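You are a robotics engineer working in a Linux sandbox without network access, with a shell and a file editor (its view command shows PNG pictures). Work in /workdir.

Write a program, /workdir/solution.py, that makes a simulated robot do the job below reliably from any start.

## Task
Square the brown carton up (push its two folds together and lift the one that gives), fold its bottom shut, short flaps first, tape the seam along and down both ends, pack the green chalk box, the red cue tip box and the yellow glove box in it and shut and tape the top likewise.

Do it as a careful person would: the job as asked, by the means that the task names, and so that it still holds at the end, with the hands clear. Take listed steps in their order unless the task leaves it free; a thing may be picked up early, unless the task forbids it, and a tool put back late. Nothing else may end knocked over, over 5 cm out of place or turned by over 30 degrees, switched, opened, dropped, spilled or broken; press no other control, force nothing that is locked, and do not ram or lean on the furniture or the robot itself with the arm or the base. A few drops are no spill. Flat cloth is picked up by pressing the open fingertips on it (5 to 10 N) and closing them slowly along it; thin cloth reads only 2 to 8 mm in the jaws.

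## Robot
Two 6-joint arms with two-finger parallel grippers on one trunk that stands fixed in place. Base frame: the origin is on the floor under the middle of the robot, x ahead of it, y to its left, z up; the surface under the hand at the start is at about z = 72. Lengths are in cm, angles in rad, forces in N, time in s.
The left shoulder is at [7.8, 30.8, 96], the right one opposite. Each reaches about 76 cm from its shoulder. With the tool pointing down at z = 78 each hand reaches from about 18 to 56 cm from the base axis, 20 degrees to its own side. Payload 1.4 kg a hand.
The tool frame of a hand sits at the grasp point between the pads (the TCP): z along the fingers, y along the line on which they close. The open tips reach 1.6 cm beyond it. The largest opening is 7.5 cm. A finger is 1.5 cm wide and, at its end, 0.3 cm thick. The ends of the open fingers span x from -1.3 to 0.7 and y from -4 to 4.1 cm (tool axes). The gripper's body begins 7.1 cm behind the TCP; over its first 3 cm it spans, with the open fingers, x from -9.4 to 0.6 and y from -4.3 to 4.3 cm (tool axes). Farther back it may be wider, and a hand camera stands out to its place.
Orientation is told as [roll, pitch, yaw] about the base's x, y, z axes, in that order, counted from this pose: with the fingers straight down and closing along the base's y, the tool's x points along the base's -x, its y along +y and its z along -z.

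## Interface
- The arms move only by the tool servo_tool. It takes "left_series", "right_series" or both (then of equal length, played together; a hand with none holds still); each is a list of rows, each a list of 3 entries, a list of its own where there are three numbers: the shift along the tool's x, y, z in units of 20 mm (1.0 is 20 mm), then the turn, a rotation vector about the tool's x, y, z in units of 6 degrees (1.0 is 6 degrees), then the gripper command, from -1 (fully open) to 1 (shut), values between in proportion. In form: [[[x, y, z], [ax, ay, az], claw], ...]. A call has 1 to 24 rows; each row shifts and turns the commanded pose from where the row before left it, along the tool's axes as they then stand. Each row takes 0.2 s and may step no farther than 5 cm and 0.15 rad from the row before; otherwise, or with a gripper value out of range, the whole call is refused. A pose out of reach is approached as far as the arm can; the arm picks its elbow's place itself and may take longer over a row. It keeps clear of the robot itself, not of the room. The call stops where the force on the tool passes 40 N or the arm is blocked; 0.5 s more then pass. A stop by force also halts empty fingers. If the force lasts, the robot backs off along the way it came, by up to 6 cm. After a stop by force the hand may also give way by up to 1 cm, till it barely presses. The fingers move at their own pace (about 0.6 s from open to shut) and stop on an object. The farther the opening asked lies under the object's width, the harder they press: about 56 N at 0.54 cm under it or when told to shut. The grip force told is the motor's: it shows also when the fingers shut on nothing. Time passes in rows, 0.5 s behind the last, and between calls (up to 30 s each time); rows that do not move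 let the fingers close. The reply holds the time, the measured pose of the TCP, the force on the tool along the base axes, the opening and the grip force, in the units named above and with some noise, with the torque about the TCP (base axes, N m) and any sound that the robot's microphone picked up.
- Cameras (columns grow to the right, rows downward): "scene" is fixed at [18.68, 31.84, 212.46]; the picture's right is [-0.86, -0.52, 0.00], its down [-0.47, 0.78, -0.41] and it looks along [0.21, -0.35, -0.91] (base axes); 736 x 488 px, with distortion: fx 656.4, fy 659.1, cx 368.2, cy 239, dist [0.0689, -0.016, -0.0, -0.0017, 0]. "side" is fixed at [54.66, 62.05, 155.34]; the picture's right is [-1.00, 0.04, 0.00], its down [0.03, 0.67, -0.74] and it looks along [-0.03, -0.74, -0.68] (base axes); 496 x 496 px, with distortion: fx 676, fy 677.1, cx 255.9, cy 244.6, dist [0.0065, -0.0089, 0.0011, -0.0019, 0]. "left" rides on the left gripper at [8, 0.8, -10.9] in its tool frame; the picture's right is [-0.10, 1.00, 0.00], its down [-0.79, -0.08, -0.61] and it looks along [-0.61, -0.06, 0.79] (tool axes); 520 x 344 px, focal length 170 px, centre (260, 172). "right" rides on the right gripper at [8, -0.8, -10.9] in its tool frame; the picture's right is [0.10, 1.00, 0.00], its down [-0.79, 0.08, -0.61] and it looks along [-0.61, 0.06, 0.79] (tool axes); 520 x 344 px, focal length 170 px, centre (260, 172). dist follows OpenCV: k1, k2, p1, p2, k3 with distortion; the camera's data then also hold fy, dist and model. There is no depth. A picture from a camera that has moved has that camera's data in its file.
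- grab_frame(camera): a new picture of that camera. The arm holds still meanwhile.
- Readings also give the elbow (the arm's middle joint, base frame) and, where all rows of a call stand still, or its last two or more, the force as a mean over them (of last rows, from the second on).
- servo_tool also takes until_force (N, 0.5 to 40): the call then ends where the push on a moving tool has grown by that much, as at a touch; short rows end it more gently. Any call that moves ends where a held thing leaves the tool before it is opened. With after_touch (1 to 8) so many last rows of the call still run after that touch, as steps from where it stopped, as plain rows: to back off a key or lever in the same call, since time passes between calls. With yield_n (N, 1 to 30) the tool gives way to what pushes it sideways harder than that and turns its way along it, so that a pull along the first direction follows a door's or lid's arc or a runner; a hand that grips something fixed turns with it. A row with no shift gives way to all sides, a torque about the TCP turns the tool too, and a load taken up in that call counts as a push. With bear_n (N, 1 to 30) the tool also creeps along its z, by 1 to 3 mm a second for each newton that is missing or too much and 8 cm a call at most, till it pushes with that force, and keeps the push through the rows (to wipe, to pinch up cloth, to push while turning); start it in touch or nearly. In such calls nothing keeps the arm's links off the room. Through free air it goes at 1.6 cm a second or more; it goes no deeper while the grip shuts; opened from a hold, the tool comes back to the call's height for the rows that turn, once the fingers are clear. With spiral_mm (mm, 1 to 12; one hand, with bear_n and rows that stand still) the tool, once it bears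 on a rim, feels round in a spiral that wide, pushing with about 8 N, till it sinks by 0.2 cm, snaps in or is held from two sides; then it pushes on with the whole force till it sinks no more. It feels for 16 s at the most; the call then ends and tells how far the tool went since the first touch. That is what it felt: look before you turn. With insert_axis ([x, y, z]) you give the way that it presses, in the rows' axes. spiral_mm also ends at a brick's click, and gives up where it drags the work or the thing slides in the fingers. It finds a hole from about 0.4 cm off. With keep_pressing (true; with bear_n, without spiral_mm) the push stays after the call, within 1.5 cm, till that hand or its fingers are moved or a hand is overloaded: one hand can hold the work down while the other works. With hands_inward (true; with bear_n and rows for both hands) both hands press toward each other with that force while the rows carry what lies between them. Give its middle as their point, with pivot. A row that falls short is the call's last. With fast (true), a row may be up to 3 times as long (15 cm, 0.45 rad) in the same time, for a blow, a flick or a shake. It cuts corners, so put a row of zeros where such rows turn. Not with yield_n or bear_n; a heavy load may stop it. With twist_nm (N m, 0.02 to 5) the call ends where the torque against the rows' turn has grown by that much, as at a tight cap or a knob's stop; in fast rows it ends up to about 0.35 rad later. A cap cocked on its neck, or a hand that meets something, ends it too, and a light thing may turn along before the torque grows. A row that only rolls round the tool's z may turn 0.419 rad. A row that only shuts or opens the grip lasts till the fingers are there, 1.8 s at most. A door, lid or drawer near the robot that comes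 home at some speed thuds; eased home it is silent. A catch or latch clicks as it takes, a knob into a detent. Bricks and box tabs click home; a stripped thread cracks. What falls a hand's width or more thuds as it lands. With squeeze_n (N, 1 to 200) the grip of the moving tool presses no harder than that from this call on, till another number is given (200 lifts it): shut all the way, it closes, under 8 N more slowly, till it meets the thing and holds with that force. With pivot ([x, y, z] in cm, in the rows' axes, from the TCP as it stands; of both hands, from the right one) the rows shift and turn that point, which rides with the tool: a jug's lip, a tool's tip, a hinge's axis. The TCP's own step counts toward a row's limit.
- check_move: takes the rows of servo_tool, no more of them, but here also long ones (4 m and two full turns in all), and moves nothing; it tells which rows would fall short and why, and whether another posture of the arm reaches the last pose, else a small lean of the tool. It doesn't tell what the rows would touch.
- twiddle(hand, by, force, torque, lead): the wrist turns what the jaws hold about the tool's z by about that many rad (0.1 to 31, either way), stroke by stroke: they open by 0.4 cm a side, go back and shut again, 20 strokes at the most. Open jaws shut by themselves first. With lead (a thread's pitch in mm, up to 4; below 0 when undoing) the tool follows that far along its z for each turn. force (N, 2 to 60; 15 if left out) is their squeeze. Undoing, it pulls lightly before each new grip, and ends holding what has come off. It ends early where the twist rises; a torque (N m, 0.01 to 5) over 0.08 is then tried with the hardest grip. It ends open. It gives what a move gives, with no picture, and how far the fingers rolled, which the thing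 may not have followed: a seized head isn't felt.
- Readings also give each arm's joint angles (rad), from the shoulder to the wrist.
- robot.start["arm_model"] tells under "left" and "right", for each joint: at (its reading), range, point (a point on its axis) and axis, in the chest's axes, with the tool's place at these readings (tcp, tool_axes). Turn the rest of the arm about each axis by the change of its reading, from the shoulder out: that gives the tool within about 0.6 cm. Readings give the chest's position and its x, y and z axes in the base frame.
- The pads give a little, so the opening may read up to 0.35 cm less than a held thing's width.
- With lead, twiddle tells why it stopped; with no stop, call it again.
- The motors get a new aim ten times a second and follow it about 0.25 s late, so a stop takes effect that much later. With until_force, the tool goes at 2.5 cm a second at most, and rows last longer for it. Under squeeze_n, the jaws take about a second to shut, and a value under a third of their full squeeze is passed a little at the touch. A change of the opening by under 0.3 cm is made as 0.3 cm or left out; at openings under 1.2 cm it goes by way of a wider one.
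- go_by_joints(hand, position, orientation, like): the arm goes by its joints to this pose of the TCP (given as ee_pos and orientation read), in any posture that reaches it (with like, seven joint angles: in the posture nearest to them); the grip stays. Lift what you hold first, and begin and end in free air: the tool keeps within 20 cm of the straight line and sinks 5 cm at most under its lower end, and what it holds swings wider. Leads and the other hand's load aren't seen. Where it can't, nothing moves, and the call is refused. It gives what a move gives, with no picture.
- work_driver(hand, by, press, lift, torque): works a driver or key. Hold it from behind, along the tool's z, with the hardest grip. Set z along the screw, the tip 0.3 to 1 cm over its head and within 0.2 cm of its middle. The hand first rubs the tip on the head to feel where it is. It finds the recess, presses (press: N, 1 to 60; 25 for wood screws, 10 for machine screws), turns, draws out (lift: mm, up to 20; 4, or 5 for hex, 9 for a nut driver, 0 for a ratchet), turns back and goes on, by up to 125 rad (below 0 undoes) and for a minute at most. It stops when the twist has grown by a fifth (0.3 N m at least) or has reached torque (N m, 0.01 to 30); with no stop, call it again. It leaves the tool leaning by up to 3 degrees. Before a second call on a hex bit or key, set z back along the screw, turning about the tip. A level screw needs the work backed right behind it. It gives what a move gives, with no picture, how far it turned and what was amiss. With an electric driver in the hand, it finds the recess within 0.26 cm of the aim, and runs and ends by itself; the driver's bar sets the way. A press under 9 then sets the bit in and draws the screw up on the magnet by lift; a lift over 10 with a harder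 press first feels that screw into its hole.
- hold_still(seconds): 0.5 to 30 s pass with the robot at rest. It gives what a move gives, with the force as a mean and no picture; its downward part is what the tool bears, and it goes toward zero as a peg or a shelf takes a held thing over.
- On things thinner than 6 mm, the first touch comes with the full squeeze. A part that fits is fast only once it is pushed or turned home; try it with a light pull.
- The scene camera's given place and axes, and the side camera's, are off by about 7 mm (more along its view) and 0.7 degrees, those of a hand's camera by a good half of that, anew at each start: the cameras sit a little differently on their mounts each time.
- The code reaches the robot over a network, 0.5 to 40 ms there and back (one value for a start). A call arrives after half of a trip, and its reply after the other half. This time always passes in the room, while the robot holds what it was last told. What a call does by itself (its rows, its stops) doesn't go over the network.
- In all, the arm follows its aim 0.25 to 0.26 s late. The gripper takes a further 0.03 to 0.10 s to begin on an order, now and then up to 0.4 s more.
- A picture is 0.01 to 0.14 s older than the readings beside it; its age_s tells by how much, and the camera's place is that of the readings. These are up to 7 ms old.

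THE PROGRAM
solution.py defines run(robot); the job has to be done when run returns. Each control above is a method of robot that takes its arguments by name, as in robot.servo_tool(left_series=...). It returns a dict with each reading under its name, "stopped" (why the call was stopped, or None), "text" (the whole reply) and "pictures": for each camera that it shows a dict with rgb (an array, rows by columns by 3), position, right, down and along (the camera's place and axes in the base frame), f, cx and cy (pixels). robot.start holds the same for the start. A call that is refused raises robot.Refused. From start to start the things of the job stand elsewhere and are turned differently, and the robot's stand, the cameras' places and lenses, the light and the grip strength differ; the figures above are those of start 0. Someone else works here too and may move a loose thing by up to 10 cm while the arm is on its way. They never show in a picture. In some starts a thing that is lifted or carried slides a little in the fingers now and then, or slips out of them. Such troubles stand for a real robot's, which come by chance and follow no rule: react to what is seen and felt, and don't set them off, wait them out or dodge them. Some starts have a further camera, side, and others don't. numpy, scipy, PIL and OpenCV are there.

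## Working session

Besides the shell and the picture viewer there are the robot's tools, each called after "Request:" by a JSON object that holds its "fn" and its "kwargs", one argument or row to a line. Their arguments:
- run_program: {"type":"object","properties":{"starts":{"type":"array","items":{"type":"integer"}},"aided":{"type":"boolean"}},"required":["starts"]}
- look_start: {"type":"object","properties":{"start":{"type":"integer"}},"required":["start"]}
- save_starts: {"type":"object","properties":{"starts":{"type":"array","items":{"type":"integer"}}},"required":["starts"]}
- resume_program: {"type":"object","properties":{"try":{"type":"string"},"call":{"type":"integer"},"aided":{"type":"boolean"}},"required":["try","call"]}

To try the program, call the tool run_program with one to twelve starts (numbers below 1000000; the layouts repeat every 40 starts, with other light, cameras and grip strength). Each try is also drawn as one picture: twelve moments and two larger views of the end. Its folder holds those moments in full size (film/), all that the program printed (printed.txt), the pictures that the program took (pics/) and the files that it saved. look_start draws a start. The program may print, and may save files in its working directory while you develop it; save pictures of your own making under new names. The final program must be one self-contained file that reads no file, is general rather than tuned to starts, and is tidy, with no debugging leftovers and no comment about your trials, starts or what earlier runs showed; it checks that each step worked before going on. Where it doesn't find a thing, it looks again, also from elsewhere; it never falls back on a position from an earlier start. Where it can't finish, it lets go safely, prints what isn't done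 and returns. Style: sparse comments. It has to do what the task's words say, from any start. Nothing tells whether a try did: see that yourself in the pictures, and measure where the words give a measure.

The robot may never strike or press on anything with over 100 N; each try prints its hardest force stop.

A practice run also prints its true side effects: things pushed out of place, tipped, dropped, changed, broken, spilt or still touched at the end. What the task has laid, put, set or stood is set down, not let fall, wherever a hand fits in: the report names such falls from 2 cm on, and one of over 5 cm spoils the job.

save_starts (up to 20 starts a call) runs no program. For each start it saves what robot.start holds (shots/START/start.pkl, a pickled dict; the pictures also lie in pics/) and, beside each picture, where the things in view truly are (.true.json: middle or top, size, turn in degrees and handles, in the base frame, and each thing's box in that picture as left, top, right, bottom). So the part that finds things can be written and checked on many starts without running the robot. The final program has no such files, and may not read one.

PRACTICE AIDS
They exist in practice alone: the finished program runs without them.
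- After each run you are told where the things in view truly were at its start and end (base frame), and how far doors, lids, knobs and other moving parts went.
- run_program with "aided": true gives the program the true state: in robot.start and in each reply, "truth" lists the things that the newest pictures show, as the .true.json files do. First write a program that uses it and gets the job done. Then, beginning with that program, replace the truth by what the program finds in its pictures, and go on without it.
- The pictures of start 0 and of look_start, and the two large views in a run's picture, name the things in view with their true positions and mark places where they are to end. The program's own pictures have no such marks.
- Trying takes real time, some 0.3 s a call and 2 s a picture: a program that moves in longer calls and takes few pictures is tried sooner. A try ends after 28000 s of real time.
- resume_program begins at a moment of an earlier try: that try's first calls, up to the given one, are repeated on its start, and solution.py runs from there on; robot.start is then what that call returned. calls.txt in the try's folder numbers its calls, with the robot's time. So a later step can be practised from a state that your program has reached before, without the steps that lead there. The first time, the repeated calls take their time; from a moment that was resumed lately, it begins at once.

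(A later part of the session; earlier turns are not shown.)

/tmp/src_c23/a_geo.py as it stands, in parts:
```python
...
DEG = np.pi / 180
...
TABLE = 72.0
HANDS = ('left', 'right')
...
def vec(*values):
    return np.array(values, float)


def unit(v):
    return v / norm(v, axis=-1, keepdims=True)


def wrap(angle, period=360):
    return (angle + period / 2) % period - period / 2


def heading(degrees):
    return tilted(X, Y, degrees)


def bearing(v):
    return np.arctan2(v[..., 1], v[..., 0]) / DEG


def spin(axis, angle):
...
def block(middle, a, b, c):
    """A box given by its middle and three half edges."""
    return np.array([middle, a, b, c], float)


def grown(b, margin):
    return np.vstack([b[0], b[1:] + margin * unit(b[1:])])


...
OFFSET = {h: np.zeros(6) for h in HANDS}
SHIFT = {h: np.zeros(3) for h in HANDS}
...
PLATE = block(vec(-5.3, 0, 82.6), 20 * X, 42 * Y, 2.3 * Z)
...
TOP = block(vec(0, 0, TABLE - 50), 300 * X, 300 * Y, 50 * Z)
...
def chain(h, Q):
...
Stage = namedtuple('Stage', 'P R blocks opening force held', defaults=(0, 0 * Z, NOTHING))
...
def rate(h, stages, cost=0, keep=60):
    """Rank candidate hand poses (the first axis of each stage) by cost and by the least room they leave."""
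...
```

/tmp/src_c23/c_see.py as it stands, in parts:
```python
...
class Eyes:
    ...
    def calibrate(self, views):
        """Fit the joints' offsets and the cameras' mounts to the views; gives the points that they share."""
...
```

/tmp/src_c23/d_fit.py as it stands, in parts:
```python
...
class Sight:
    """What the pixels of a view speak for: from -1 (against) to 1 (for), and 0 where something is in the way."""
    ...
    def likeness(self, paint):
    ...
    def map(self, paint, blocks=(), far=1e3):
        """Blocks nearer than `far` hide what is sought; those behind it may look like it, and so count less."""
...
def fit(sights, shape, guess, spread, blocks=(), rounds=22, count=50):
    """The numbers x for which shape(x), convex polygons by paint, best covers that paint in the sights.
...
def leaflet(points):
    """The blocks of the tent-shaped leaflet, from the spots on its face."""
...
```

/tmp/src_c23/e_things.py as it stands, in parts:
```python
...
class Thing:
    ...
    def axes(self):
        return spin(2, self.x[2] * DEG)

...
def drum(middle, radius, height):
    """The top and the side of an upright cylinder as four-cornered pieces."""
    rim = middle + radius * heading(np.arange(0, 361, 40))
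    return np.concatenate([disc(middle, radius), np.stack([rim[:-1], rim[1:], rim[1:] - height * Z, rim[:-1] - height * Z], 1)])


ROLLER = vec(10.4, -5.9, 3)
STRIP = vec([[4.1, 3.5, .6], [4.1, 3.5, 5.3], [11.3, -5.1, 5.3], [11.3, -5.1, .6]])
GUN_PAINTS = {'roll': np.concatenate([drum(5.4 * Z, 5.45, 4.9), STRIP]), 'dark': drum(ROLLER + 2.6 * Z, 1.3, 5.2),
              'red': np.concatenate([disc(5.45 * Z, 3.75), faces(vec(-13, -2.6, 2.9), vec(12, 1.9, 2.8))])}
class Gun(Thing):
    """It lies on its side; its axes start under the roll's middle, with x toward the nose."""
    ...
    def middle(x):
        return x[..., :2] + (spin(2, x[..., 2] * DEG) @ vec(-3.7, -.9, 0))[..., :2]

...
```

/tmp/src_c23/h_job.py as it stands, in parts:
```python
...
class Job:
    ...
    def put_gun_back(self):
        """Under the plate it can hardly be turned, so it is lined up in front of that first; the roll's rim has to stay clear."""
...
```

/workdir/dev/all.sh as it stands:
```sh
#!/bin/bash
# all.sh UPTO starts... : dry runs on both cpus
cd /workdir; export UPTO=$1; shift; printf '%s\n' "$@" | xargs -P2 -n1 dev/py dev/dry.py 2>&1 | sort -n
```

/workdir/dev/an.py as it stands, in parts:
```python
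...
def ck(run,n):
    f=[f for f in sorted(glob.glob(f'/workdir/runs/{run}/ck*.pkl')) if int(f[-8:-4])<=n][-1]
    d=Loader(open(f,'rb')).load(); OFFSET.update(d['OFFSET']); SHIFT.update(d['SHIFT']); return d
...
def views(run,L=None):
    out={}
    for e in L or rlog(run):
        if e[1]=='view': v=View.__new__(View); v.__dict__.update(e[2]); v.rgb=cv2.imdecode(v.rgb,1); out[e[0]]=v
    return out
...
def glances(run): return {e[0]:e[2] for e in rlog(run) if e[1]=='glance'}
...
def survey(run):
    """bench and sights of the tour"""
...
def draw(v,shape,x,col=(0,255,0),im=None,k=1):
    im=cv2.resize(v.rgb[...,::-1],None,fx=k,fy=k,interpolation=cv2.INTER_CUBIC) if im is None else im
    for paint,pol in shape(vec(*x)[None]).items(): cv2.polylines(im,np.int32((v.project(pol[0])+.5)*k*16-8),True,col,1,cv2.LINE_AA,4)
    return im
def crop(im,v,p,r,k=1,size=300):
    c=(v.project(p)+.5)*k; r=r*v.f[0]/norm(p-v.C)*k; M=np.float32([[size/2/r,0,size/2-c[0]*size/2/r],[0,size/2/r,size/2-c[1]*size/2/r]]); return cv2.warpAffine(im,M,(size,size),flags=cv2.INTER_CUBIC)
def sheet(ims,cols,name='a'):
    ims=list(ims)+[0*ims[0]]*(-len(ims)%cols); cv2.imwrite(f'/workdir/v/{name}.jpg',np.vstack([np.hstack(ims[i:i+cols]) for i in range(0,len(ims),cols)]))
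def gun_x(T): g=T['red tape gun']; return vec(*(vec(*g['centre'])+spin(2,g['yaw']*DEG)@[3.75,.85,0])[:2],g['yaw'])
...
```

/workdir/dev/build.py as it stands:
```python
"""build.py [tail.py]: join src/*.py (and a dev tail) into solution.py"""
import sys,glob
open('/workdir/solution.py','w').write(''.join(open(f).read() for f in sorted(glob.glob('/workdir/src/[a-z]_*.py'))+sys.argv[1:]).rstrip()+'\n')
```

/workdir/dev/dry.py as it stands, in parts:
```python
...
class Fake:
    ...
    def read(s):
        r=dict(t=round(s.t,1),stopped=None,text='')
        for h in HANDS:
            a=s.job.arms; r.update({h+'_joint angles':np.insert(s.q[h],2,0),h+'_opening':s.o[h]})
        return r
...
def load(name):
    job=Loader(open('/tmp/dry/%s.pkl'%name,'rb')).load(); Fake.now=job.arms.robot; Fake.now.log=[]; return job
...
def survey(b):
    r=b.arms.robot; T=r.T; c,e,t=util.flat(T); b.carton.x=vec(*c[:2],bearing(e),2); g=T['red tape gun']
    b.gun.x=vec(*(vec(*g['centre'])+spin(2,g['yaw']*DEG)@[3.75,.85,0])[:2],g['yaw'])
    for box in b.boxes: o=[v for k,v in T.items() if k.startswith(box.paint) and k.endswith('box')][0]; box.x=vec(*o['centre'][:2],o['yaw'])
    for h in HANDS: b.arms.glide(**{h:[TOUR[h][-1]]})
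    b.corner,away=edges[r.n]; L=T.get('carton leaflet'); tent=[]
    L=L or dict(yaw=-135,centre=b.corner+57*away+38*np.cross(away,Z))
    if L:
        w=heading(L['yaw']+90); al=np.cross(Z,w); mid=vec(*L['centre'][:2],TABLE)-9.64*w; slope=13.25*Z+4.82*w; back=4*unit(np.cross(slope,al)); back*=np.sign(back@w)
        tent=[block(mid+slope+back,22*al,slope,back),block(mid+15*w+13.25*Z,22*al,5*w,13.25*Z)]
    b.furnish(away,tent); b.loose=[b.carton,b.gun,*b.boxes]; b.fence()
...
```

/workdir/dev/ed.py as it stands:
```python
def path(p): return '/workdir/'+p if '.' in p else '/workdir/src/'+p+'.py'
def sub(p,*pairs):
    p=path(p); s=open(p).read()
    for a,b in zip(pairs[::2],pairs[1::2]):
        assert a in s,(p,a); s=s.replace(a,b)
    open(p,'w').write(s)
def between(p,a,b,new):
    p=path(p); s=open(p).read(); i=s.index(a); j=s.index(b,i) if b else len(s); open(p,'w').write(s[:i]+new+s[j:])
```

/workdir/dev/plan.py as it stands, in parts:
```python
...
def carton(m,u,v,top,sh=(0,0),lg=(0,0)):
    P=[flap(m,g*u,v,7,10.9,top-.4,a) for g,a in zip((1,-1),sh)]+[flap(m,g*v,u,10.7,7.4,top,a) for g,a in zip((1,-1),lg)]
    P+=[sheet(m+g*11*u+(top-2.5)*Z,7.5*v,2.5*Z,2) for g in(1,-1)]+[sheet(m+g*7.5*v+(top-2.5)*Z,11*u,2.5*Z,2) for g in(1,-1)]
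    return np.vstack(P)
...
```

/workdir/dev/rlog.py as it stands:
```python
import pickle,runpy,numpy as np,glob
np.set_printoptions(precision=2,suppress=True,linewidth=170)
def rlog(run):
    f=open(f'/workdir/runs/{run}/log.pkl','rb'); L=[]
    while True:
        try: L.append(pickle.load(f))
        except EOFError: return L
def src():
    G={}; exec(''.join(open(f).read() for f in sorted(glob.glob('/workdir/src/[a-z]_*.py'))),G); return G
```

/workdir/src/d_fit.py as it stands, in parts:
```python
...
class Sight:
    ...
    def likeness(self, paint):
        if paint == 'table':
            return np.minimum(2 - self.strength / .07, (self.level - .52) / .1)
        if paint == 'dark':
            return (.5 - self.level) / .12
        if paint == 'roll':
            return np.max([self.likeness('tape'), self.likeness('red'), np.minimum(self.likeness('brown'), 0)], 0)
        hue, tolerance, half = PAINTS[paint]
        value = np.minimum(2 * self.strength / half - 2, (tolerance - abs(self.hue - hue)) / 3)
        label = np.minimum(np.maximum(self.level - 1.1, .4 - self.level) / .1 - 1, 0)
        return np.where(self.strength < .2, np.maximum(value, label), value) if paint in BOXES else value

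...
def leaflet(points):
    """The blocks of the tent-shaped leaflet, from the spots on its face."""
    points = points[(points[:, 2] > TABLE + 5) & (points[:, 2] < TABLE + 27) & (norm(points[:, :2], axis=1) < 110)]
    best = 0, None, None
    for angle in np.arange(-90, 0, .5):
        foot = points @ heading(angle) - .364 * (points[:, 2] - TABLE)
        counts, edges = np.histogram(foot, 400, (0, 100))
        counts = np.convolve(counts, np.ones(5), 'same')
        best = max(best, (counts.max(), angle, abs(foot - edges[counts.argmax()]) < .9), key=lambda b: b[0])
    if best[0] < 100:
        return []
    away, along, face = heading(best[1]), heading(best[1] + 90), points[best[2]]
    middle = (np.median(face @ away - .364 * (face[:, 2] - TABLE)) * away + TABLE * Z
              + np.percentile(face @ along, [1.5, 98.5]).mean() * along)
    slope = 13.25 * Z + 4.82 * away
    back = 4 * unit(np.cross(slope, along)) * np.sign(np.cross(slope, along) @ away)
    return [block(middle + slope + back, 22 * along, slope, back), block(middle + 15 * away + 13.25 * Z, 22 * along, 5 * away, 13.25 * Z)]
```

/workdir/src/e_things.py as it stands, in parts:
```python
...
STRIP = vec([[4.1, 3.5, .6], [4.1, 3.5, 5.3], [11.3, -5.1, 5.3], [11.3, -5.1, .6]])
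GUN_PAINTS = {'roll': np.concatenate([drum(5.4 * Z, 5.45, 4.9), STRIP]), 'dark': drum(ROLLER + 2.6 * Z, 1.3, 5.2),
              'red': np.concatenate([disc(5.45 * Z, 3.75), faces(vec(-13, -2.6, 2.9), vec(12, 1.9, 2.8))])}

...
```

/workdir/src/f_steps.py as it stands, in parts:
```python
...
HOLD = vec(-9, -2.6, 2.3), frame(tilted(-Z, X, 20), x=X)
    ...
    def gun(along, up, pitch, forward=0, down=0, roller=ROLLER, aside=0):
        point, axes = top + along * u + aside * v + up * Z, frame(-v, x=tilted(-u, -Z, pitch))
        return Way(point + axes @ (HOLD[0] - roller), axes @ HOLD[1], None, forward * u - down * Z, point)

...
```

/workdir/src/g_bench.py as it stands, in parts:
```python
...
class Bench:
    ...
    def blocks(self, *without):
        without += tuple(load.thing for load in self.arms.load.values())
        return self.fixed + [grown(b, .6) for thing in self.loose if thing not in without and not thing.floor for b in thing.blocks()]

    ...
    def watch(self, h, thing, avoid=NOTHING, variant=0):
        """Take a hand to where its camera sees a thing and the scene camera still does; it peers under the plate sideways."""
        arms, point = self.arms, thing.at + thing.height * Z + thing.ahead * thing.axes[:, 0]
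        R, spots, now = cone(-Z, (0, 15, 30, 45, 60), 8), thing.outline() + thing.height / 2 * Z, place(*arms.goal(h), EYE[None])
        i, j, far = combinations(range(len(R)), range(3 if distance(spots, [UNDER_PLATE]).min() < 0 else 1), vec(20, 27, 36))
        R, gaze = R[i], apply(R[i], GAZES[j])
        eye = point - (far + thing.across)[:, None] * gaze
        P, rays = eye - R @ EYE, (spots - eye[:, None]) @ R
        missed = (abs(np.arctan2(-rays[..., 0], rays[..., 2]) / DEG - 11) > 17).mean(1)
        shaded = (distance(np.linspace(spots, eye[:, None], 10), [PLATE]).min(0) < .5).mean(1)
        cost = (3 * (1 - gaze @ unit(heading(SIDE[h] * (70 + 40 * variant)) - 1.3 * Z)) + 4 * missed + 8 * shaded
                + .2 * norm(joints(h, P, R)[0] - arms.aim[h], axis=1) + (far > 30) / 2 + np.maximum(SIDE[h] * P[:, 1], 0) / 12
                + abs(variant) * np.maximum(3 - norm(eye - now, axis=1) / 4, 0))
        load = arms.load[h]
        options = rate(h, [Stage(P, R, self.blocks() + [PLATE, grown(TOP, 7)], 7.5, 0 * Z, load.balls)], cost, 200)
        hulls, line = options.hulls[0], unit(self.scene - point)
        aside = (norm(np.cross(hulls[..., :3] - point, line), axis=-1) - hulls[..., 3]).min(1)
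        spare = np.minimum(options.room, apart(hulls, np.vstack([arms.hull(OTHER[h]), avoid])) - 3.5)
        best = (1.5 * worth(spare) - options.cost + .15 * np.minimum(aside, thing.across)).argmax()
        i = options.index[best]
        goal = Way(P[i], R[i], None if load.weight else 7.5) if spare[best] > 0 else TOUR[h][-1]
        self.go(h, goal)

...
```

View /workdir/v/a.jpg

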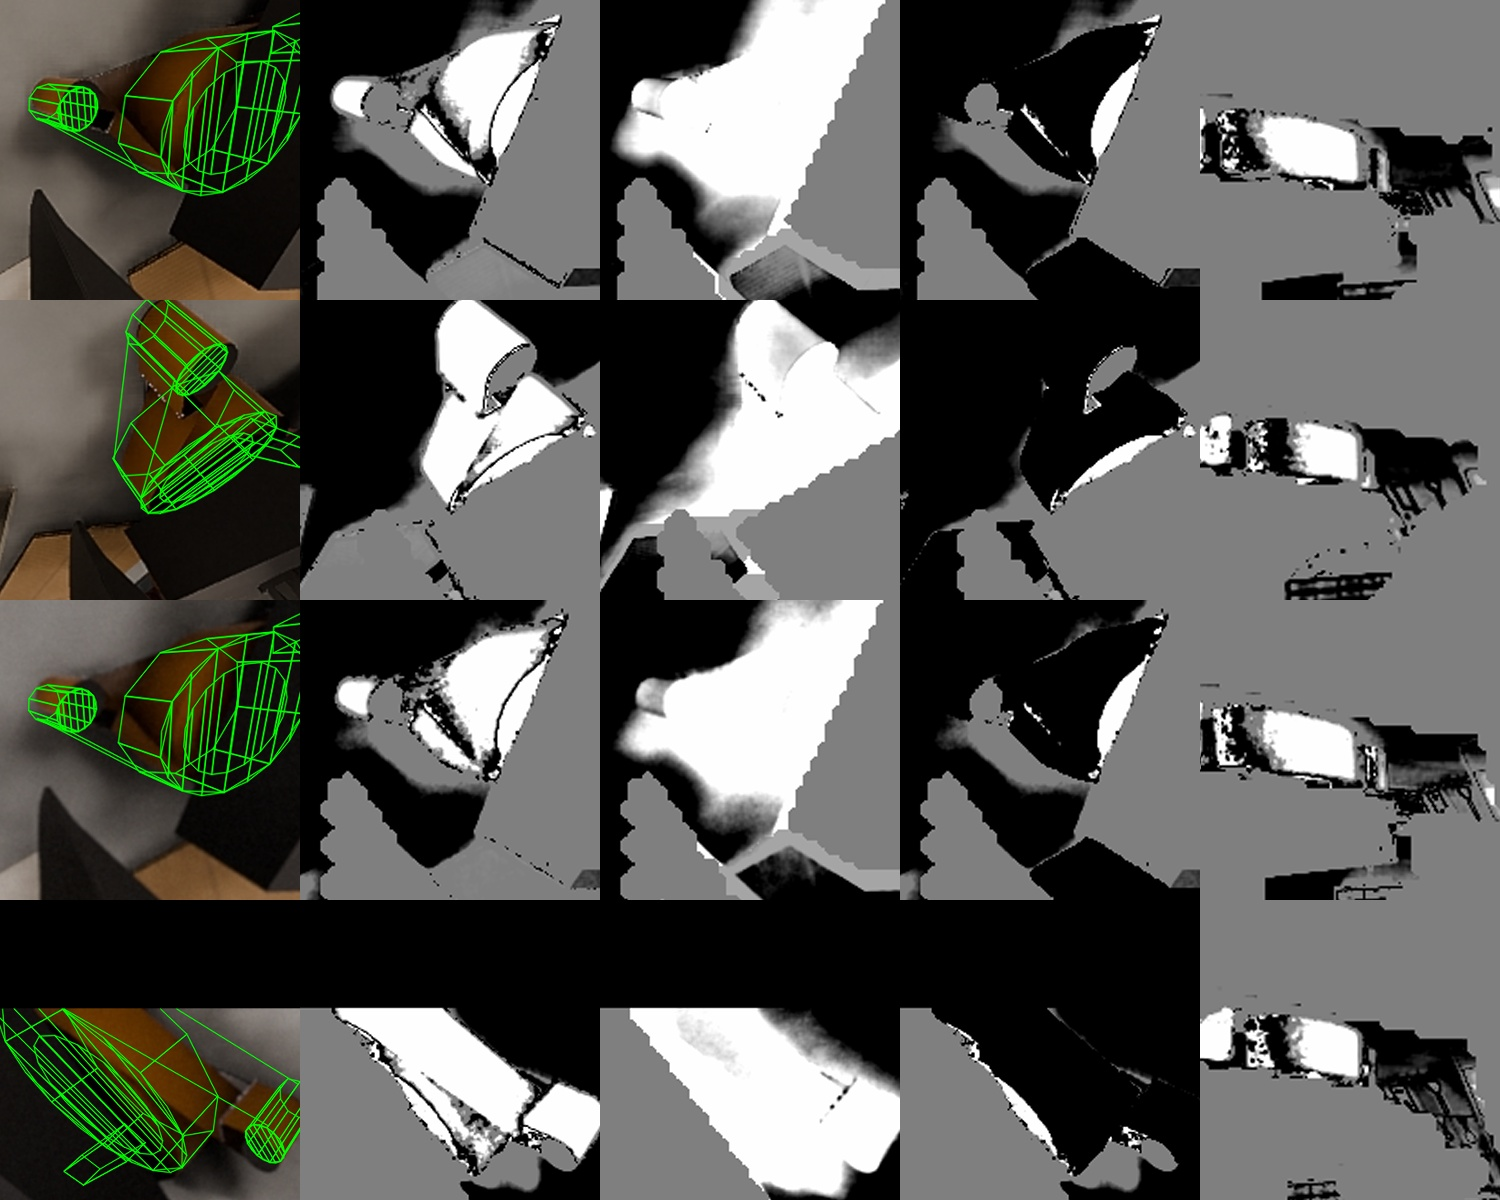

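```bash
cd /workdir; cat > /tmp/t.py <<'EOF'
from an import *
out=[]
for f in sorted(glob.glob('/workdir/runs/11[035]_start*/log.pkl')):
    run=f.split('/')[-2]
    try: gs=list(glances(run).values()); g=gs[0]; c=gs[-1]['T'].get('carton leaflet'); c=g['T'].get('carton leaflet',c)
    except Exception as e: continue
    B=g['blocks']
    if c is None or len(B)<4 or abs(norm(B[2][1])-22)>.1: out.append(run+' none'); continue
    w=heading(c['yaw']+90); al=np.cross(w,Z); mid=B[3][0]-15*unit(B[3][2]); d=mid-(vec(*c['centre'])-9.64*w)
    out.append('%s w%.1f right%.1f yaw%.0f'%(run[-3:],d@w,d@al,wrap(bearing(B[3][2])-bearing(w))))
print('; '.join(out))
EOF
dev/py /tmp/t.py; sed -n 486,575p src/f_steps.py; sed -n 262,280p src/h_job.py; sed -n 366,376p src/h_job.py
```

```text
120 w2.4 right-0.6 yaw1; 121 w1.6 right0.4 yaw1; 122 w2.4 right22.3 yaw2; 123 w1.8 right-0.7 yaw1; 124 w1.8 right-0.3 yaw0; 125 w2.4 right-0.3 yaw0; 126 w1.6 right-4.5 yaw-2; 127 w1.0 right19.1 yaw-1; 128 w2.0 right-2.2 yaw0; 129 w2.0 right-1.1 yaw2; 130 w1.4 right1.2 yaw2; 131 w2.1 right0.3 yaw1; 132 w1.8 right-1.5 yaw-2; 133 w1.9 right-1.1 yaw1; 134 w1.9 right-5.3 yaw0; 135 w1.9 right15.0 yaw-0; 136 w2.1 right0.3 yaw2; 137 w1.9 right14.7 yaw0; 138 w1.8 right-0.2 yaw2; 139 w2.2 right-0.2 yaw0; 140 w1.7 right1.1 yaw0; 141 w2.2 right3.2 yaw1; 134 w1.7 right-4.2 yaw0; 174 w1.3 right-4.7 yaw-2
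            arms.move(left=Way(b + 3 * Z, force=0 * Z))
            arms.move(step=1.5, right=gun(16.5, 7, 64, roller=roller))
        return 'snap' in arms.heard and all('rip' in heard and 'snap' not in heard for heard in sounds[1:])

    return Plan(min(first, second), {'left': Way(a + 7 * Z, A, wide), 'right': gun(*path[0])}, act)


def taking(gun, blocks):
    R, P = gun.axes @ HOLD[1], gun.at + gun.axes @ HOLD[0]
    options = rate('right', [Stage(P + 7 * Z, R, blocks, 6.5), Stage(P + .6 * Z, R, blocks, 6.5), Stage(P, R, blocks[1:], 6.5),
                             Stage(P + 9 * Z, R, blocks + [PLATE], 2, 0 * Z, GUN_LOAD.balls)])

    def act(arms):
        arms.move(step=1.5, right=Way(P + 1.5 * Z))
        arms.move(step=.5, right=Way(P))
        if arms.pose('right')[0][2] > P[2] + 1.3:
            raise Trouble('a finger has come down on the gun')
        arms.grip('right', 0)
        if not 1.2 < arms.width('right') < 2.6:
            raise Trouble('the fingers have not closed on the handle')
        arms.load['right'] = GUN_LOAD._replace(thing=gun, origin=Way(P, R, 5))
        arms.move(step=1, right=Way(P + 9 * Z))

    return lone(options, {'right': Way(P + 7 * Z, R, 6.5)}, act)


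def press_and_drag(arms, h, p, shift, force=7):
    arms.move(step=1, **{h: Way(p + .8 * Z)})
    arms.move(step=.4, **{h: Way(p, force=-3 * Z)})
    if arms.pose(h)[0][2] < p[2] - 1.3:
        raise Trouble('the fingertip has missed what it was to press on')
    arms.move(step=.9, **{h: [Way(force=-force * Z), Way(force=force * (.45 * unit(shift) - Z)), Way(p + shift)]})
    arms.move(**{h: [Way(force=-5 * Z), Way(p + shift + .7 * Z, force=0 * Z), Way(p + shift + 3 * Z)]})


def astray(gun, poses, goal, blocks):
    """The cost of a way on which the gun meets things or does not come to the goal."""
    return (norm(gun.middle(poses[-1]) - gun.middle(goal), axis=1) / 2 + ((poses[-1][:, 2] - goal[2]) / 20) ** 2
            + 20 * gun.meeting(poses, blocks[1:], .5))


def nudging(gun, goal, blocks):
    """Two fingertips press on the roll and drag the gun toward a pose."""
    way, out, lean, share, turned = combinations(np.arange(0, 360, 22.5), (0, 3.3, -3.3), (-28, -14, 0, 14, 28),
                                                 (1, .85, .7, .5, .25), (1, .6, .2))
    R = frame(tilted(-Z, heading(way), lean), x=heading(way))
    press = tcp(out[:, None] * heading(way) + 5.4 * Z, R, -Z)
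    poses = [gun.x + u * np.c_[share, share, turned] * (goal - gun.x) for u in np.linspace(0, 1, 5)]
    Q = [turn(Z, x[:, 2] - gun.x[2]) for x in poses]
    P, R = [x * [1, 1, 0] + TABLE * Z + apply(q, press) for x, q in zip(poses, Q)], [q @ R for q in Q]
    options = rate('right', [Stage(P[0] + 3 * Z, R[0], blocks + gun.blocks(), 6)]
                   + [Stage(P[k], R[k], blocks, 6, -8 * Z) for k in (0, 2, 4)],
                   astray(gun, poses, goal, blocks) + abs(out) / 3 + abs(lean) / 40, 1)
    ways = [Way(p[options.index[0]], r[options.index[0]]) for p, r in zip(P, R)]

    def act(arms):
        arms.move(step=1, right=Way(ways[0].p + Z))
        arms.move(step=.4, right=ways[0]._replace(force=-8 * Z))
        arms.move(step=.8, swing=.06, right=[b._replace(force=-8 * Z + 3 * (b.p - a.p) / max(norm(b.p - a.p), 1))
                                             for a, b in zip(ways, ways[1:])])
        arms.move(right=[Way(force=-5 * Z), Way(ways[-1].p + Z, force=0 * Z), Way(ways[-1].p + 3 * Z)])
        return gun.but(poses[-1][options.index[0]])

    return lone(options, {'right': Way(ways[0].p + 3 * Z, ways[0].R, 6)}, act)


def hauling(gun, goal, blocks):
    """Where two have no room, one fingertip presses on the roller or the roll's rim; the gun trails it and turns as it must."""
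    spots, R = np.vstack([ROLLER + 2.6 * Z, 4.2 * heading(np.arange(0, 360, 45)) + 5.4 * Z]), tacky(cone(-Z, (0, 20, 35, 50), 12))
    k, way, far = combinations(range(len(spots)), np.arange(0, 360, 22.5), (3, 5, 8))
    start, shift, arm = gun.at + spots[k] @ gun.axes.T, far[:, None] * heading(way), (spots[k] - BALANCE) @ gun.axes.T * [1, 1, 0]
    yaw = gun.x[2] + np.cross(arm, shift)[:, 2] / ((arm * arm).sum(1) + 49) / DEG
    poses = np.c_[(start + shift - apply(spin(2, yaw * DEG), spots[k]))[:, :2], yaw]
    under = np.maximum(3 - (abs(poses[:, :2] - PLATE[0, :2]) - PLATE[1:3].sum(0)[:2]).max(1), 0) * (goal[0] > gun.x[0] + 4)
    cost = astray(gun, [poses], goal, blocks) + 2 * under + 4
    rows = np.arange(len(k)).reshape(len(spots), -1)
    j, i = combinations(np.take_along_axis(rows, cost[rows].argsort(1)[:, :6], 1).ravel(), range(len(R)))
    R, P, shift, poses = R[i], tcp(start[j], R[i], -Z), shift[j], poses[j]
    options = rate('right', [Stage(P + 2.5 * Z, R, blocks), Stage(P + Z, R, blocks + gun.blocks(), 0, -8 * Z),
                             Stage(P + shift, R, blocks, 0, -8 * Z), Stage(P + shift + 2.5 * Z, R, blocks)], cost[j] + 2 * R[:, 2, 2], 1)
    i = options.index[0]

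    def act(arms):
        press_and_drag(arms, 'right', P[i], shift[i])
        return gun.but(poses[i])

    return lone(options, {'right': Way(P[i] + 2.5 * Z, R[i], 0)}, act)


def on_axle(carton, blocks, path, result):

        return cheapest(poses, cost, check, 20, 1)

    def gun_place(self, carton, blocks):
        """The nearest place from which the gun can be picked up and where it is out of the carton's way."""
        bench, gun = self.bench, self.bench.gun
        dx, dy, turned = combinations(np.arange(-4, 25, 2), np.arange(-16, 21, 2), np.arange(-90, 11, 10))
        poses = gun.x + np.c_[dx, dy, turned]
        grasp = poses[:, 0] + (spin(2, poses[:, 2] * DEG) @ HOLD[0])[:, 0]
        poses = poses[(grasp > 20) & (grasp < 36) & (abs(poses[:, 2] + 85) < 45)]
        gap = distance(gun.outline(poses), carton.blocks()[:4]).min(1)
        cost = (gun.gap(poses) / 2 + 2 * np.maximum(6 - gap, 0)
                + unless((gap > 1) & (gun.meeting(gun.toward(poses, 3), blocks[1:], 1.5) < .3) & (bench.safe(gun.outline(poses)) > 0)))
        return cheapest(poses, cost, lambda x: taking(gun.but(x), blocks + carton.blocks()).room, 80, 1.3)

    # ------------------------------------------------------------ the steps

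    def slide(self, box, goal):
        before, goal = box.but([]), box.x + (goal - box.x) * min(1, 18 / norm(goal[:2] - box.x[:2]))
        self.shift()

    def move_gun(self, goal, good, tries=7):
        gun = self.bench.gun

        def act():
            pose = goal()
            self.step(gun, lambda: better(way(gun, pose, self.bench.blocks(gun)) for way in (nudging, hauling)), 2)

        self.until(good, act, lambda: gun, tries)
```

```bash
cd /workdir; cat > /tmp/t.py <<'EOF'
from an import *
ims=[]
for run,n in ('115_start134',59),('115_start174',59):
    ck(run,n); L=rlog(run); V=views(run,L); g=[e[2] for e in L if e[1]=='glance' and e[0]==n][-1]; OFFSET.update(g['OFFSET']); SHIFT.update(g['SHIFT']); th=Gun(g['d']['x']); tx=vec(8.31,-39.32,-60)
    v=V[n-2]; s=Sight(v,g['white'][v.camera]); p=vec(6,-37,75); raw=v.rgb.copy(); v.rgb=np.uint8(255*(v.rgb/255)**.55)
    ims+=[crop(cv2.resize(v.rgb[...,::-1],None,fx=4,fy=4),v,p,22,4,380),crop(draw(v,th.shape,tx,k=4),v,p,22,4,380),crop(draw(v,th.shape,th.x,k=4),v,p,22,4,380)]
    ims.append(crop(cv2.cvtColor(np.uint8(127+127*s.map('red',g['blocks'][1:],norm(p-v.C))),cv2.COLOR_GRAY2BGR),v,p,22,1,380))
sheet(ims,4)
EOF
dev/py /tmp/t.py | cut -c1-250
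```

```text
(no output)
```

View /workdir/v/a.jpg

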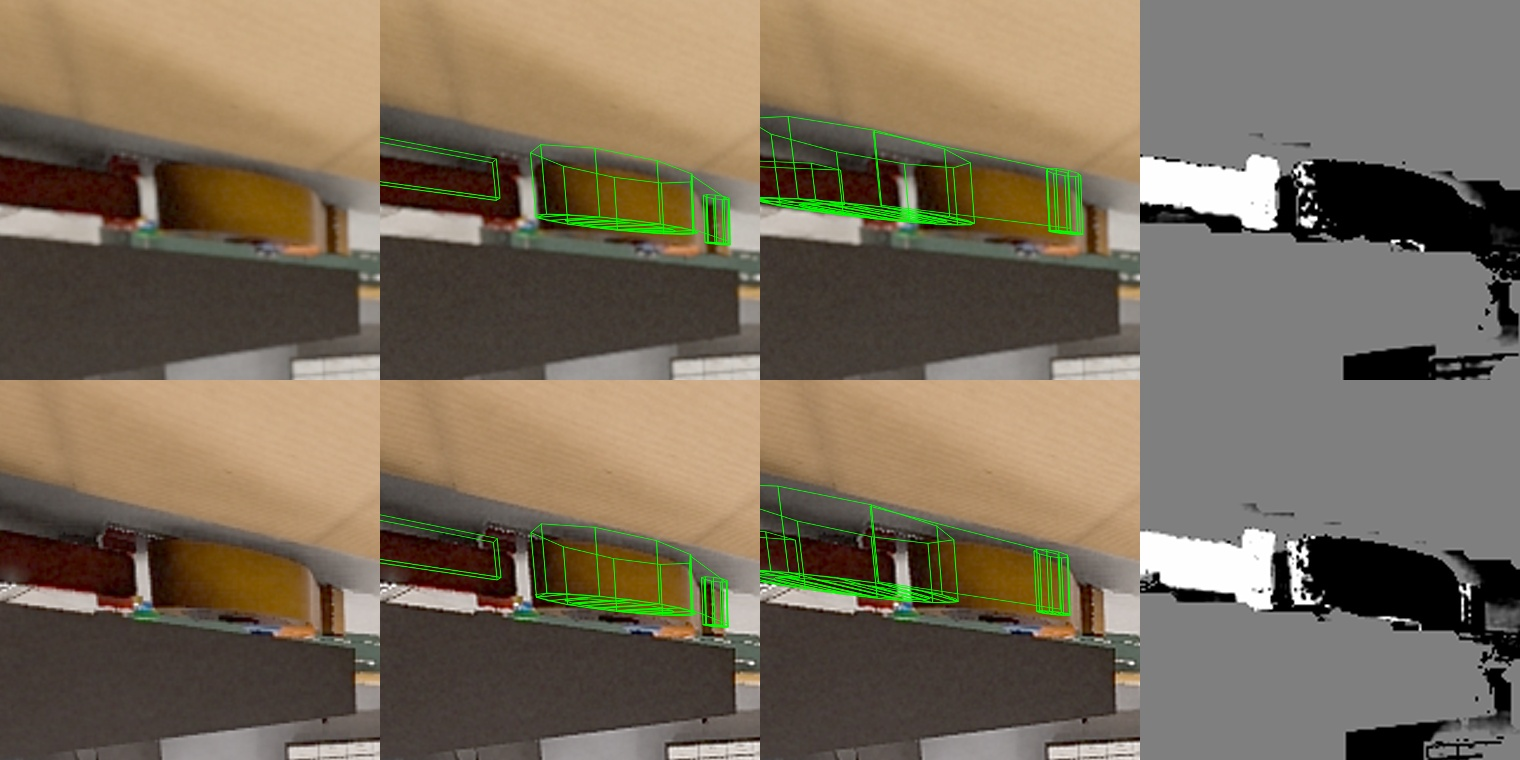

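```bash
cd /workdir; cat > /tmp/t.py <<'EOF'
from an import *
import an
old=Sight.likeness; P0=dict(GUN_PAINTS); mode={}
def lk(s,paint):
    if paint=='roll': return np.max([s.likeness('tape'),np.minimum(s.likeness('red'),mode['red']),np.minimum(s.likeness('brown'),0)],0)
    return old(s,paint)
Sight.likeness=lk
res={}; part=int(sys.argv[1])
for f in sorted(glob.glob('/workdir/runs/11[035]_start*/log.pkl'))[part::2]:
    run=f.split('/')[-2]
    try: L=rlog(run)
    except Exception: continue
    gl=[e for e in L if e[1]=='glance' and e[2]['cls']=='Gun']; raw={e[0]:e for e in L if e[1]=='view'}
    for e in (gl if run[:3]=='115' else gl[:1]+gl[3:4]+gl[-1:]):
        n,g=e[0],e[2]; t=g['T'].get('red tape gun')
        if run[:3]=='115': tx=vec(8.31,-39.32,-60)
        elif not t or t['call']<n-3 or run.endswith('134'): continue
        else: tx=gun_x(g['T'])
        OFFSET.update(g['OFFSET']); SHIFT.update(g['SHIFT']); V=views(run,[raw[k] for k in (n-2,n-1,n)]); th=Gun(g['d']['x'])
        S=[Sight(v,g['white'][v.camera]) for v in V.values()]
        for key in (1,0),(.3,0),(.3,1),(.1,1):
            mode['red']=key[0]; GUN_PAINTS['roll']=np.concatenate([P0['roll']]+[P0['dark'][8:]]*key[1])
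            for s in S: s.maps={}
            r=fit(S,th.shape,th.x,1.5*vec(*th.spread),g['blocks'][1:])
            if run[:3]=='115': r2=fit(S,th.shape,tx,1.5*vec(*th.spread),g['blocks'][1:]); print(run,n,key,np.round(r.x-tx,1),round(r.score),np.round(r2.x-tx,1),round(r2.score))
            else: res.setdefault(key,[]).append([norm((r.x-tx)[:2]),abs(r.x[2]-tx[2]),r.fill,r.seen])
for k,v in res.items(): v=np.array(v); print(k,len(v),'mean',np.round(v.mean(0),2),'max',np.round(v.max(0)[:2],2),'min',np.round(v.min(0)[2:],2))
EOF
dev/py /tmp/t.py 0 > /tmp/o0 & dev/py /tmp/t.py 1 > /tmp/o1; wait; cat /tmp/o0 /tmp/o1
```

```text
115_start174 59 (1, 0) [-5.5  6.4 45.7] 230 [-2.7  2.2 21.8] 211
115_start174 59 (0.3, 0) [-2.5  2.  20. ] 180 [-0.7  0.8  3.2] 188
115_start174 59 (0.3, 1) [-5.6  6.1 42.7] 164 [-0.4  0.5  0.8] 188
115_start174 59 (0.1, 1) [-5.7  5.9 41.1] 144 [-0.4  0.5  0.7] 182
115_start174 65 (1, 0) [-1.9  0.9  4.3] 286 [-1.9  0.9  4.3] 276
115_start174 65 (0.3, 0) [-1.9  0.7  4.8] 268 [-1.8  0.7  4.6] 258
115_start174 65 (0.3, 1) [-1.9  0.7  4.9] 276 [-1.9  0.8  5.2] 265
115_start174 65 (0.1, 1) [-1.9  0.7  4.8] 269 [-1.9  0.7  4.8] 259
(1, 0) 33 mean [0.44 0.72 0.68 1.81] max [1.02 2.27] min [0.51 0.84]
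(0.3, 0) 33 mean [0.44 0.68 0.68 1.81] max [1.03 2.24] min [0.51 0.84]
(0.3, 1) 33 mean [0.43 0.6  0.66 1.78] max [1.   1.74] min [0.48 0.79]
(0.1, 1) 33 mean [0.43 0.63 0.66 1.78] max [0.98 1.77] min [0.48 0.79]
115_start134 59 (1, 0) [-5.5  5.  56.1] 214 [-3.6  2.5 30.2] 192
115_start134 59 (0.3, 0) [-3.3  1.8 27.8] 162 [-0.3  0.2  1.1] 166
115_start134 59 (0.3, 1) [-5.5  4.3 52.2] 157 [-0.4  0.3  0.5] 171
115_start134 59 (0.1, 1) [-3.3  1.9 25.9] 149 [-0.4  0.3  0.5] 166
115_start134 64 (1, 0) [-1.   1.5  0.7] 215 [-1.   1.5  0.8] 207
115_start134 64 (0.3, 0) [-0.9  1.2  0.6] 199 [-1.   1.2  1.1] 191
115_start134 64 (0.3, 1) [-1.   0.9  2. ] 230 [-1.1  0.9  2.3] 221
115_start134 64 (0.1, 1) [-1.1  0.9  2.2] 226 [-1.   0.9  2.1] 217
(1, 0) 27 mean [0.48 1.05 0.7  1.82] max [0.95 9.11] min [0.41 0.84]
(0.3, 0) 27 mean [0.48 1.08 0.7  1.82] max [0.95 9.03] min [0.41 0.84]
(0.3, 1) 27 mean [0.5  0.56 0.68 1.79] max [0.96 1.73] min [0.4 0.8]
(0.1, 1) 27 mean [0.5  0.55 0.68 1.79] max [0.97 1.73] min [0.4 0.8]
```

```bash
cd /workdir; cat > /tmp/e.py <<'EOF'
from ed import *
sub('d_fit',"return np.max([self.likeness('tape'), self.likeness('red'), np.minimum(self.likeness('brown'), 0)], 0)",
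 "return np.max([np.minimum(self.likeness(other), most) for other, most in (('tape', 1), ('red', .2), ('brown', 0))], 0)",
'''    middle = (np.median(face @ away - .364 * (face[:, 2] - TABLE)) * away + TABLE * Z
              + np.percentile(face @ along, [1.5, 98.5]).mean() * along)
''','''    middle = (np.median(face @ away - .364 * (face[:, 2] - TABLE)) * away + TABLE * Z
              + (np.percentile(face @ along, 98.5) - 20) * along)
''','''    return [block(middle + slope + back, 22 * along, slope, back), block(middle + 15 * away + 13.25 * Z, 22 * along, 5 * away, 13.25 * Z)]
''','''    return [block(middle + slope + back, 22.5 * along, slope, back),
            block(middle + 15 * away - 30 * along + 13.25 * Z, 52.5 * along, 5 * away, 13.25 * Z)]
''','''    """The blocks of the tent-shaped leaflet, from the spots on its face."""''','''    """The blocks of the tent-shaped leaflet, from the spots on its face; others may stand to its right."""''')
sub('e_things','''GUN_PAINTS = {'roll': np.concatenate([drum(5.4 * Z, 5.45, 4.9), STRIP]), 'dark': drum(ROLLER + 2.6 * Z, 1.3, 5.2),
''','''NOSE = drum(ROLLER + 2.6 * Z, 1.3, 5.2)
GUN_PAINTS = {'roll': np.concatenate([drum(5.4 * Z, 5.45, 4.9), STRIP, NOSE[8:]]), 'dark': NOSE,
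''')
EOF
dev/py /tmp/e.py; python3 dev/build.py; grep -n "NOSE" src/*.py | cut -c1-90; cat > /tmp/t.py <<'EOF'
from an import *
import an
new=Sight.likeness; P1=GUN_PAINTS['roll']; part=int(sys.argv[1])
def lk(s,paint):
    if paint=='roll': return np.max([s.likeness('tape'),s.likeness('red'),np.minimum(s.likeness('brown'),0)],0)
    return new(s,paint)
for f in sorted(glob.glob('/workdir/runs/113_start*/log.pkl'))[part::2]:
    run=f.split('/')[-2]; L=rlog(run); raw={e[0]:e for e in L if e[1]=='view'}; gl={e[0]:e[2] for e in L if e[1]=='glance'}
    for n in raw:
        if n>70 and raw[n][2]['camera']=='right' and n+1 not in raw and n-1 in raw:
            g=gl[max(k for k in gl if k<n)]; OFFSET.update(g['OFFSET']); SHIFT.update(g['SHIFT']); V=list(views(run,[raw[n-1],raw[n]]).values())
            c=chain('right',V[1].arms['right'][0]+OFFSET['right']); p,axes=c.P,c.R@HOLD[1].T; out=[]
            for Sight.likeness,P in (lk,P1[:-9]),(new,P1),(new,P1[:-9]):
                def shape(x):
                    Q = axes @ spin(1, x[:, 3] * DEG)
                    return {'roll': (p + x[:, :3] @ axes.T)[:, None, None] + (P - HOLD[0]) @ np.swapaxes(Q, 1, 2)[:, None]}
                r=fit([Sight(v,g['white'][v.camera],False) for v in V],shape,np.zeros(4),(.5,.3,1,2))
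                out.append('%s f%.2f'%(np.round(r.x[:3]+(spin(1,r.x[3]*DEG)-np.eye(3))@(ROLLER-HOLD[0]),1),r.fill))
            print(run[-3:],n,*out)
EOF
dev/py /tmp/t.py 0 > /tmp/o0 & dev/py /tmp/t.py 1 > /tmp/o1; wait; cat /tmp/o0 /tmp/o1
```

```text
src/e_things.py:94:NOSE = drum(ROLLER + 2.6 * Z, 1.3, 5.2)
src/e_things.py:95:GUN_PAINTS = {'roll': np.concatenate([drum(5.4 * Z, 5.45, 4.9), STRIP, 
131 284 [0.1 0.2 0.4] f0.93 [0.  0.2 0.1] f0.93 [0.1 0.2 0.4] f0.93
131 725 [-0.4  0.1  0.4] f0.91 [-0.4  0.1  0.3] f0.91 [-0.4  0.1  0.4] f0.91
133 366 [0.7 0.2 0.7] f0.90 [0.6 0.2 0.6] f0.89 [0.7 0.2 0.7] f0.90
135 368 [ 0.3  0.1 -0.9] f0.90 [ 0.3  0.1 -1. ] f0.91 [ 0.3  0.1 -0.9] f0.90
135 748 [ 0.3  0.  -0.9] f0.97 [ 0.3  0.  -0.7] f0.97 [ 0.3  0.  -0.9] f0.97
137 402 [0.1 0.1 0.1] f0.91 [0.1 0.1 0. ] f0.92 [0.1 0.1 0.1] f0.91
137 751 [-0.1  0.   0.6] f0.96 [-0.1  0.   0.5] f0.96 [-0.1  0.   0.5] f0.96
139 277 [-0.2 -0.   0.2] f0.90 [-0.2 -0.   0.2] f0.90 [-0.1 -0.   0.2] f0.90
139 583 [ 0.2 -0.1  0.6] f0.95 [ 0.1 -0.1  0.5] f0.95 [ 0.2 -0.1  0.6] f0.95
141 248 [ 0.1  0.2 -1. ] f0.88 [ 0.1  0.2 -1. ] f0.88 [ 0.1  0.2 -1. ] f0.88
141 611 [0.1 0.1 0.5] f0.96 [0.1 0.1 0.5] f0.97 [0.1 0.1 0.5] f0.96
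132 333 [ 0.1  0.1 -0.2] f0.90 [ 0.   0.1 -0.2] f0.90 [ 0.1  0.1 -0.2] f0.90
136 332 [ 0.7  0.1 -0.4] f0.88 [ 0.6  0.1 -0.4] f0.89 [ 0.7  0.1 -0.3] f0.88
136 716 [0.4 0.  0.2] f0.88 [0.4 0.  0.2] f0.88 [0.4 0.  0.1] f0.88
136 783 [ 0.7 -0.   0. ] f0.89 [ 0.6  0.  -0. ] f0.88 [0.7 0.  0. ] f0.89
138 306 [0.4 0.1 0.2] f0.91 [0.4 0.1 0.2] f0.91 [0.4 0.1 0.2] f0.91
138 364 [0.  0.2 0.2] f0.92 [-0.   0.2 -0.1] f0.92 [0.  0.2 0.2] f0.92
138 748 [-0.2 -0.   0.2] f0.93 [-0.2 -0.   0.3] f0.94 [-0.2 -0.   0.3] f0.93
140 272 [0.6 0.2 0.7] f0.91 [0.6 0.2 0.7] f0.92 [0.6 0.2 0.7] f0.91
140 589 [0.2 0.3 0.5] f0.96 [0.2 0.3 0.5] f0.96 [0.2 0.3 0.5] f0.96
```

```bash
cd /workdir; cat > /tmp/t3.py <<'EOF'
from an import *
for run in sys.argv[1:]:
    d,b,S=survey(run); V=[s.view for s in S]; L=rlog(run)
    gs=[e[2] for e in L if e[1]=='glance']; c=gs[0]['T'].get('carton leaflet') or gs[-1]['T']['carton leaflet']
    for h in HANDS: OFFSET[h]=np.zeros(6); SHIFT[h]=np.zeros(3)
    V=list(views(run,L).values())[:23]; e=b.eyes
    for k in e.fix: e.fix[k]=0*e.fix[k]
    for v in V: v.C,v.A=v.told
    b.arms.correct=lambda h,o,s:(OFFSET.update({h:OFFSET[h]+o}),SHIFT.update({h:SHIFT[h]+s}))
    pts=e.calibrate(V); t=leaflet(pts); w=heading(c['yaw']+90); al=np.cross(w,Z); m=t[0][0]-c['centre']
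    print(run,'right%.1f'%(m@al),flush=True)
EOF
(dev/py /tmp/t3.py 110_start12{0,2,6,7,8} 113_start13{4,5} & dev/py /tmp/t3.py 113_start1{37,41,32,40} 115_start174 110_start130; wait) 2>&1 | tail -14
```

```text
113_start132 right0.3
110_start127 right0.6
113_start140 right2.6
Traceback (most recent call last):
  File "/tmp/t3.py", line 3, in <module>
    d,b,S=survey(run); V=[s.view for s in S]; L=rlog(run)
          ~~~~~~^^^^^
  File "/workdir/dev/an.py", line 40, in survey
    return d,b,[Sight(v,b.white[v.camera]) for v in V]
                        ~~~~~~~^^^^^^^^^^
KeyError: 'left'
110_start128 right-0.2
113_start134 right0.1
113_start135 right0.1
```

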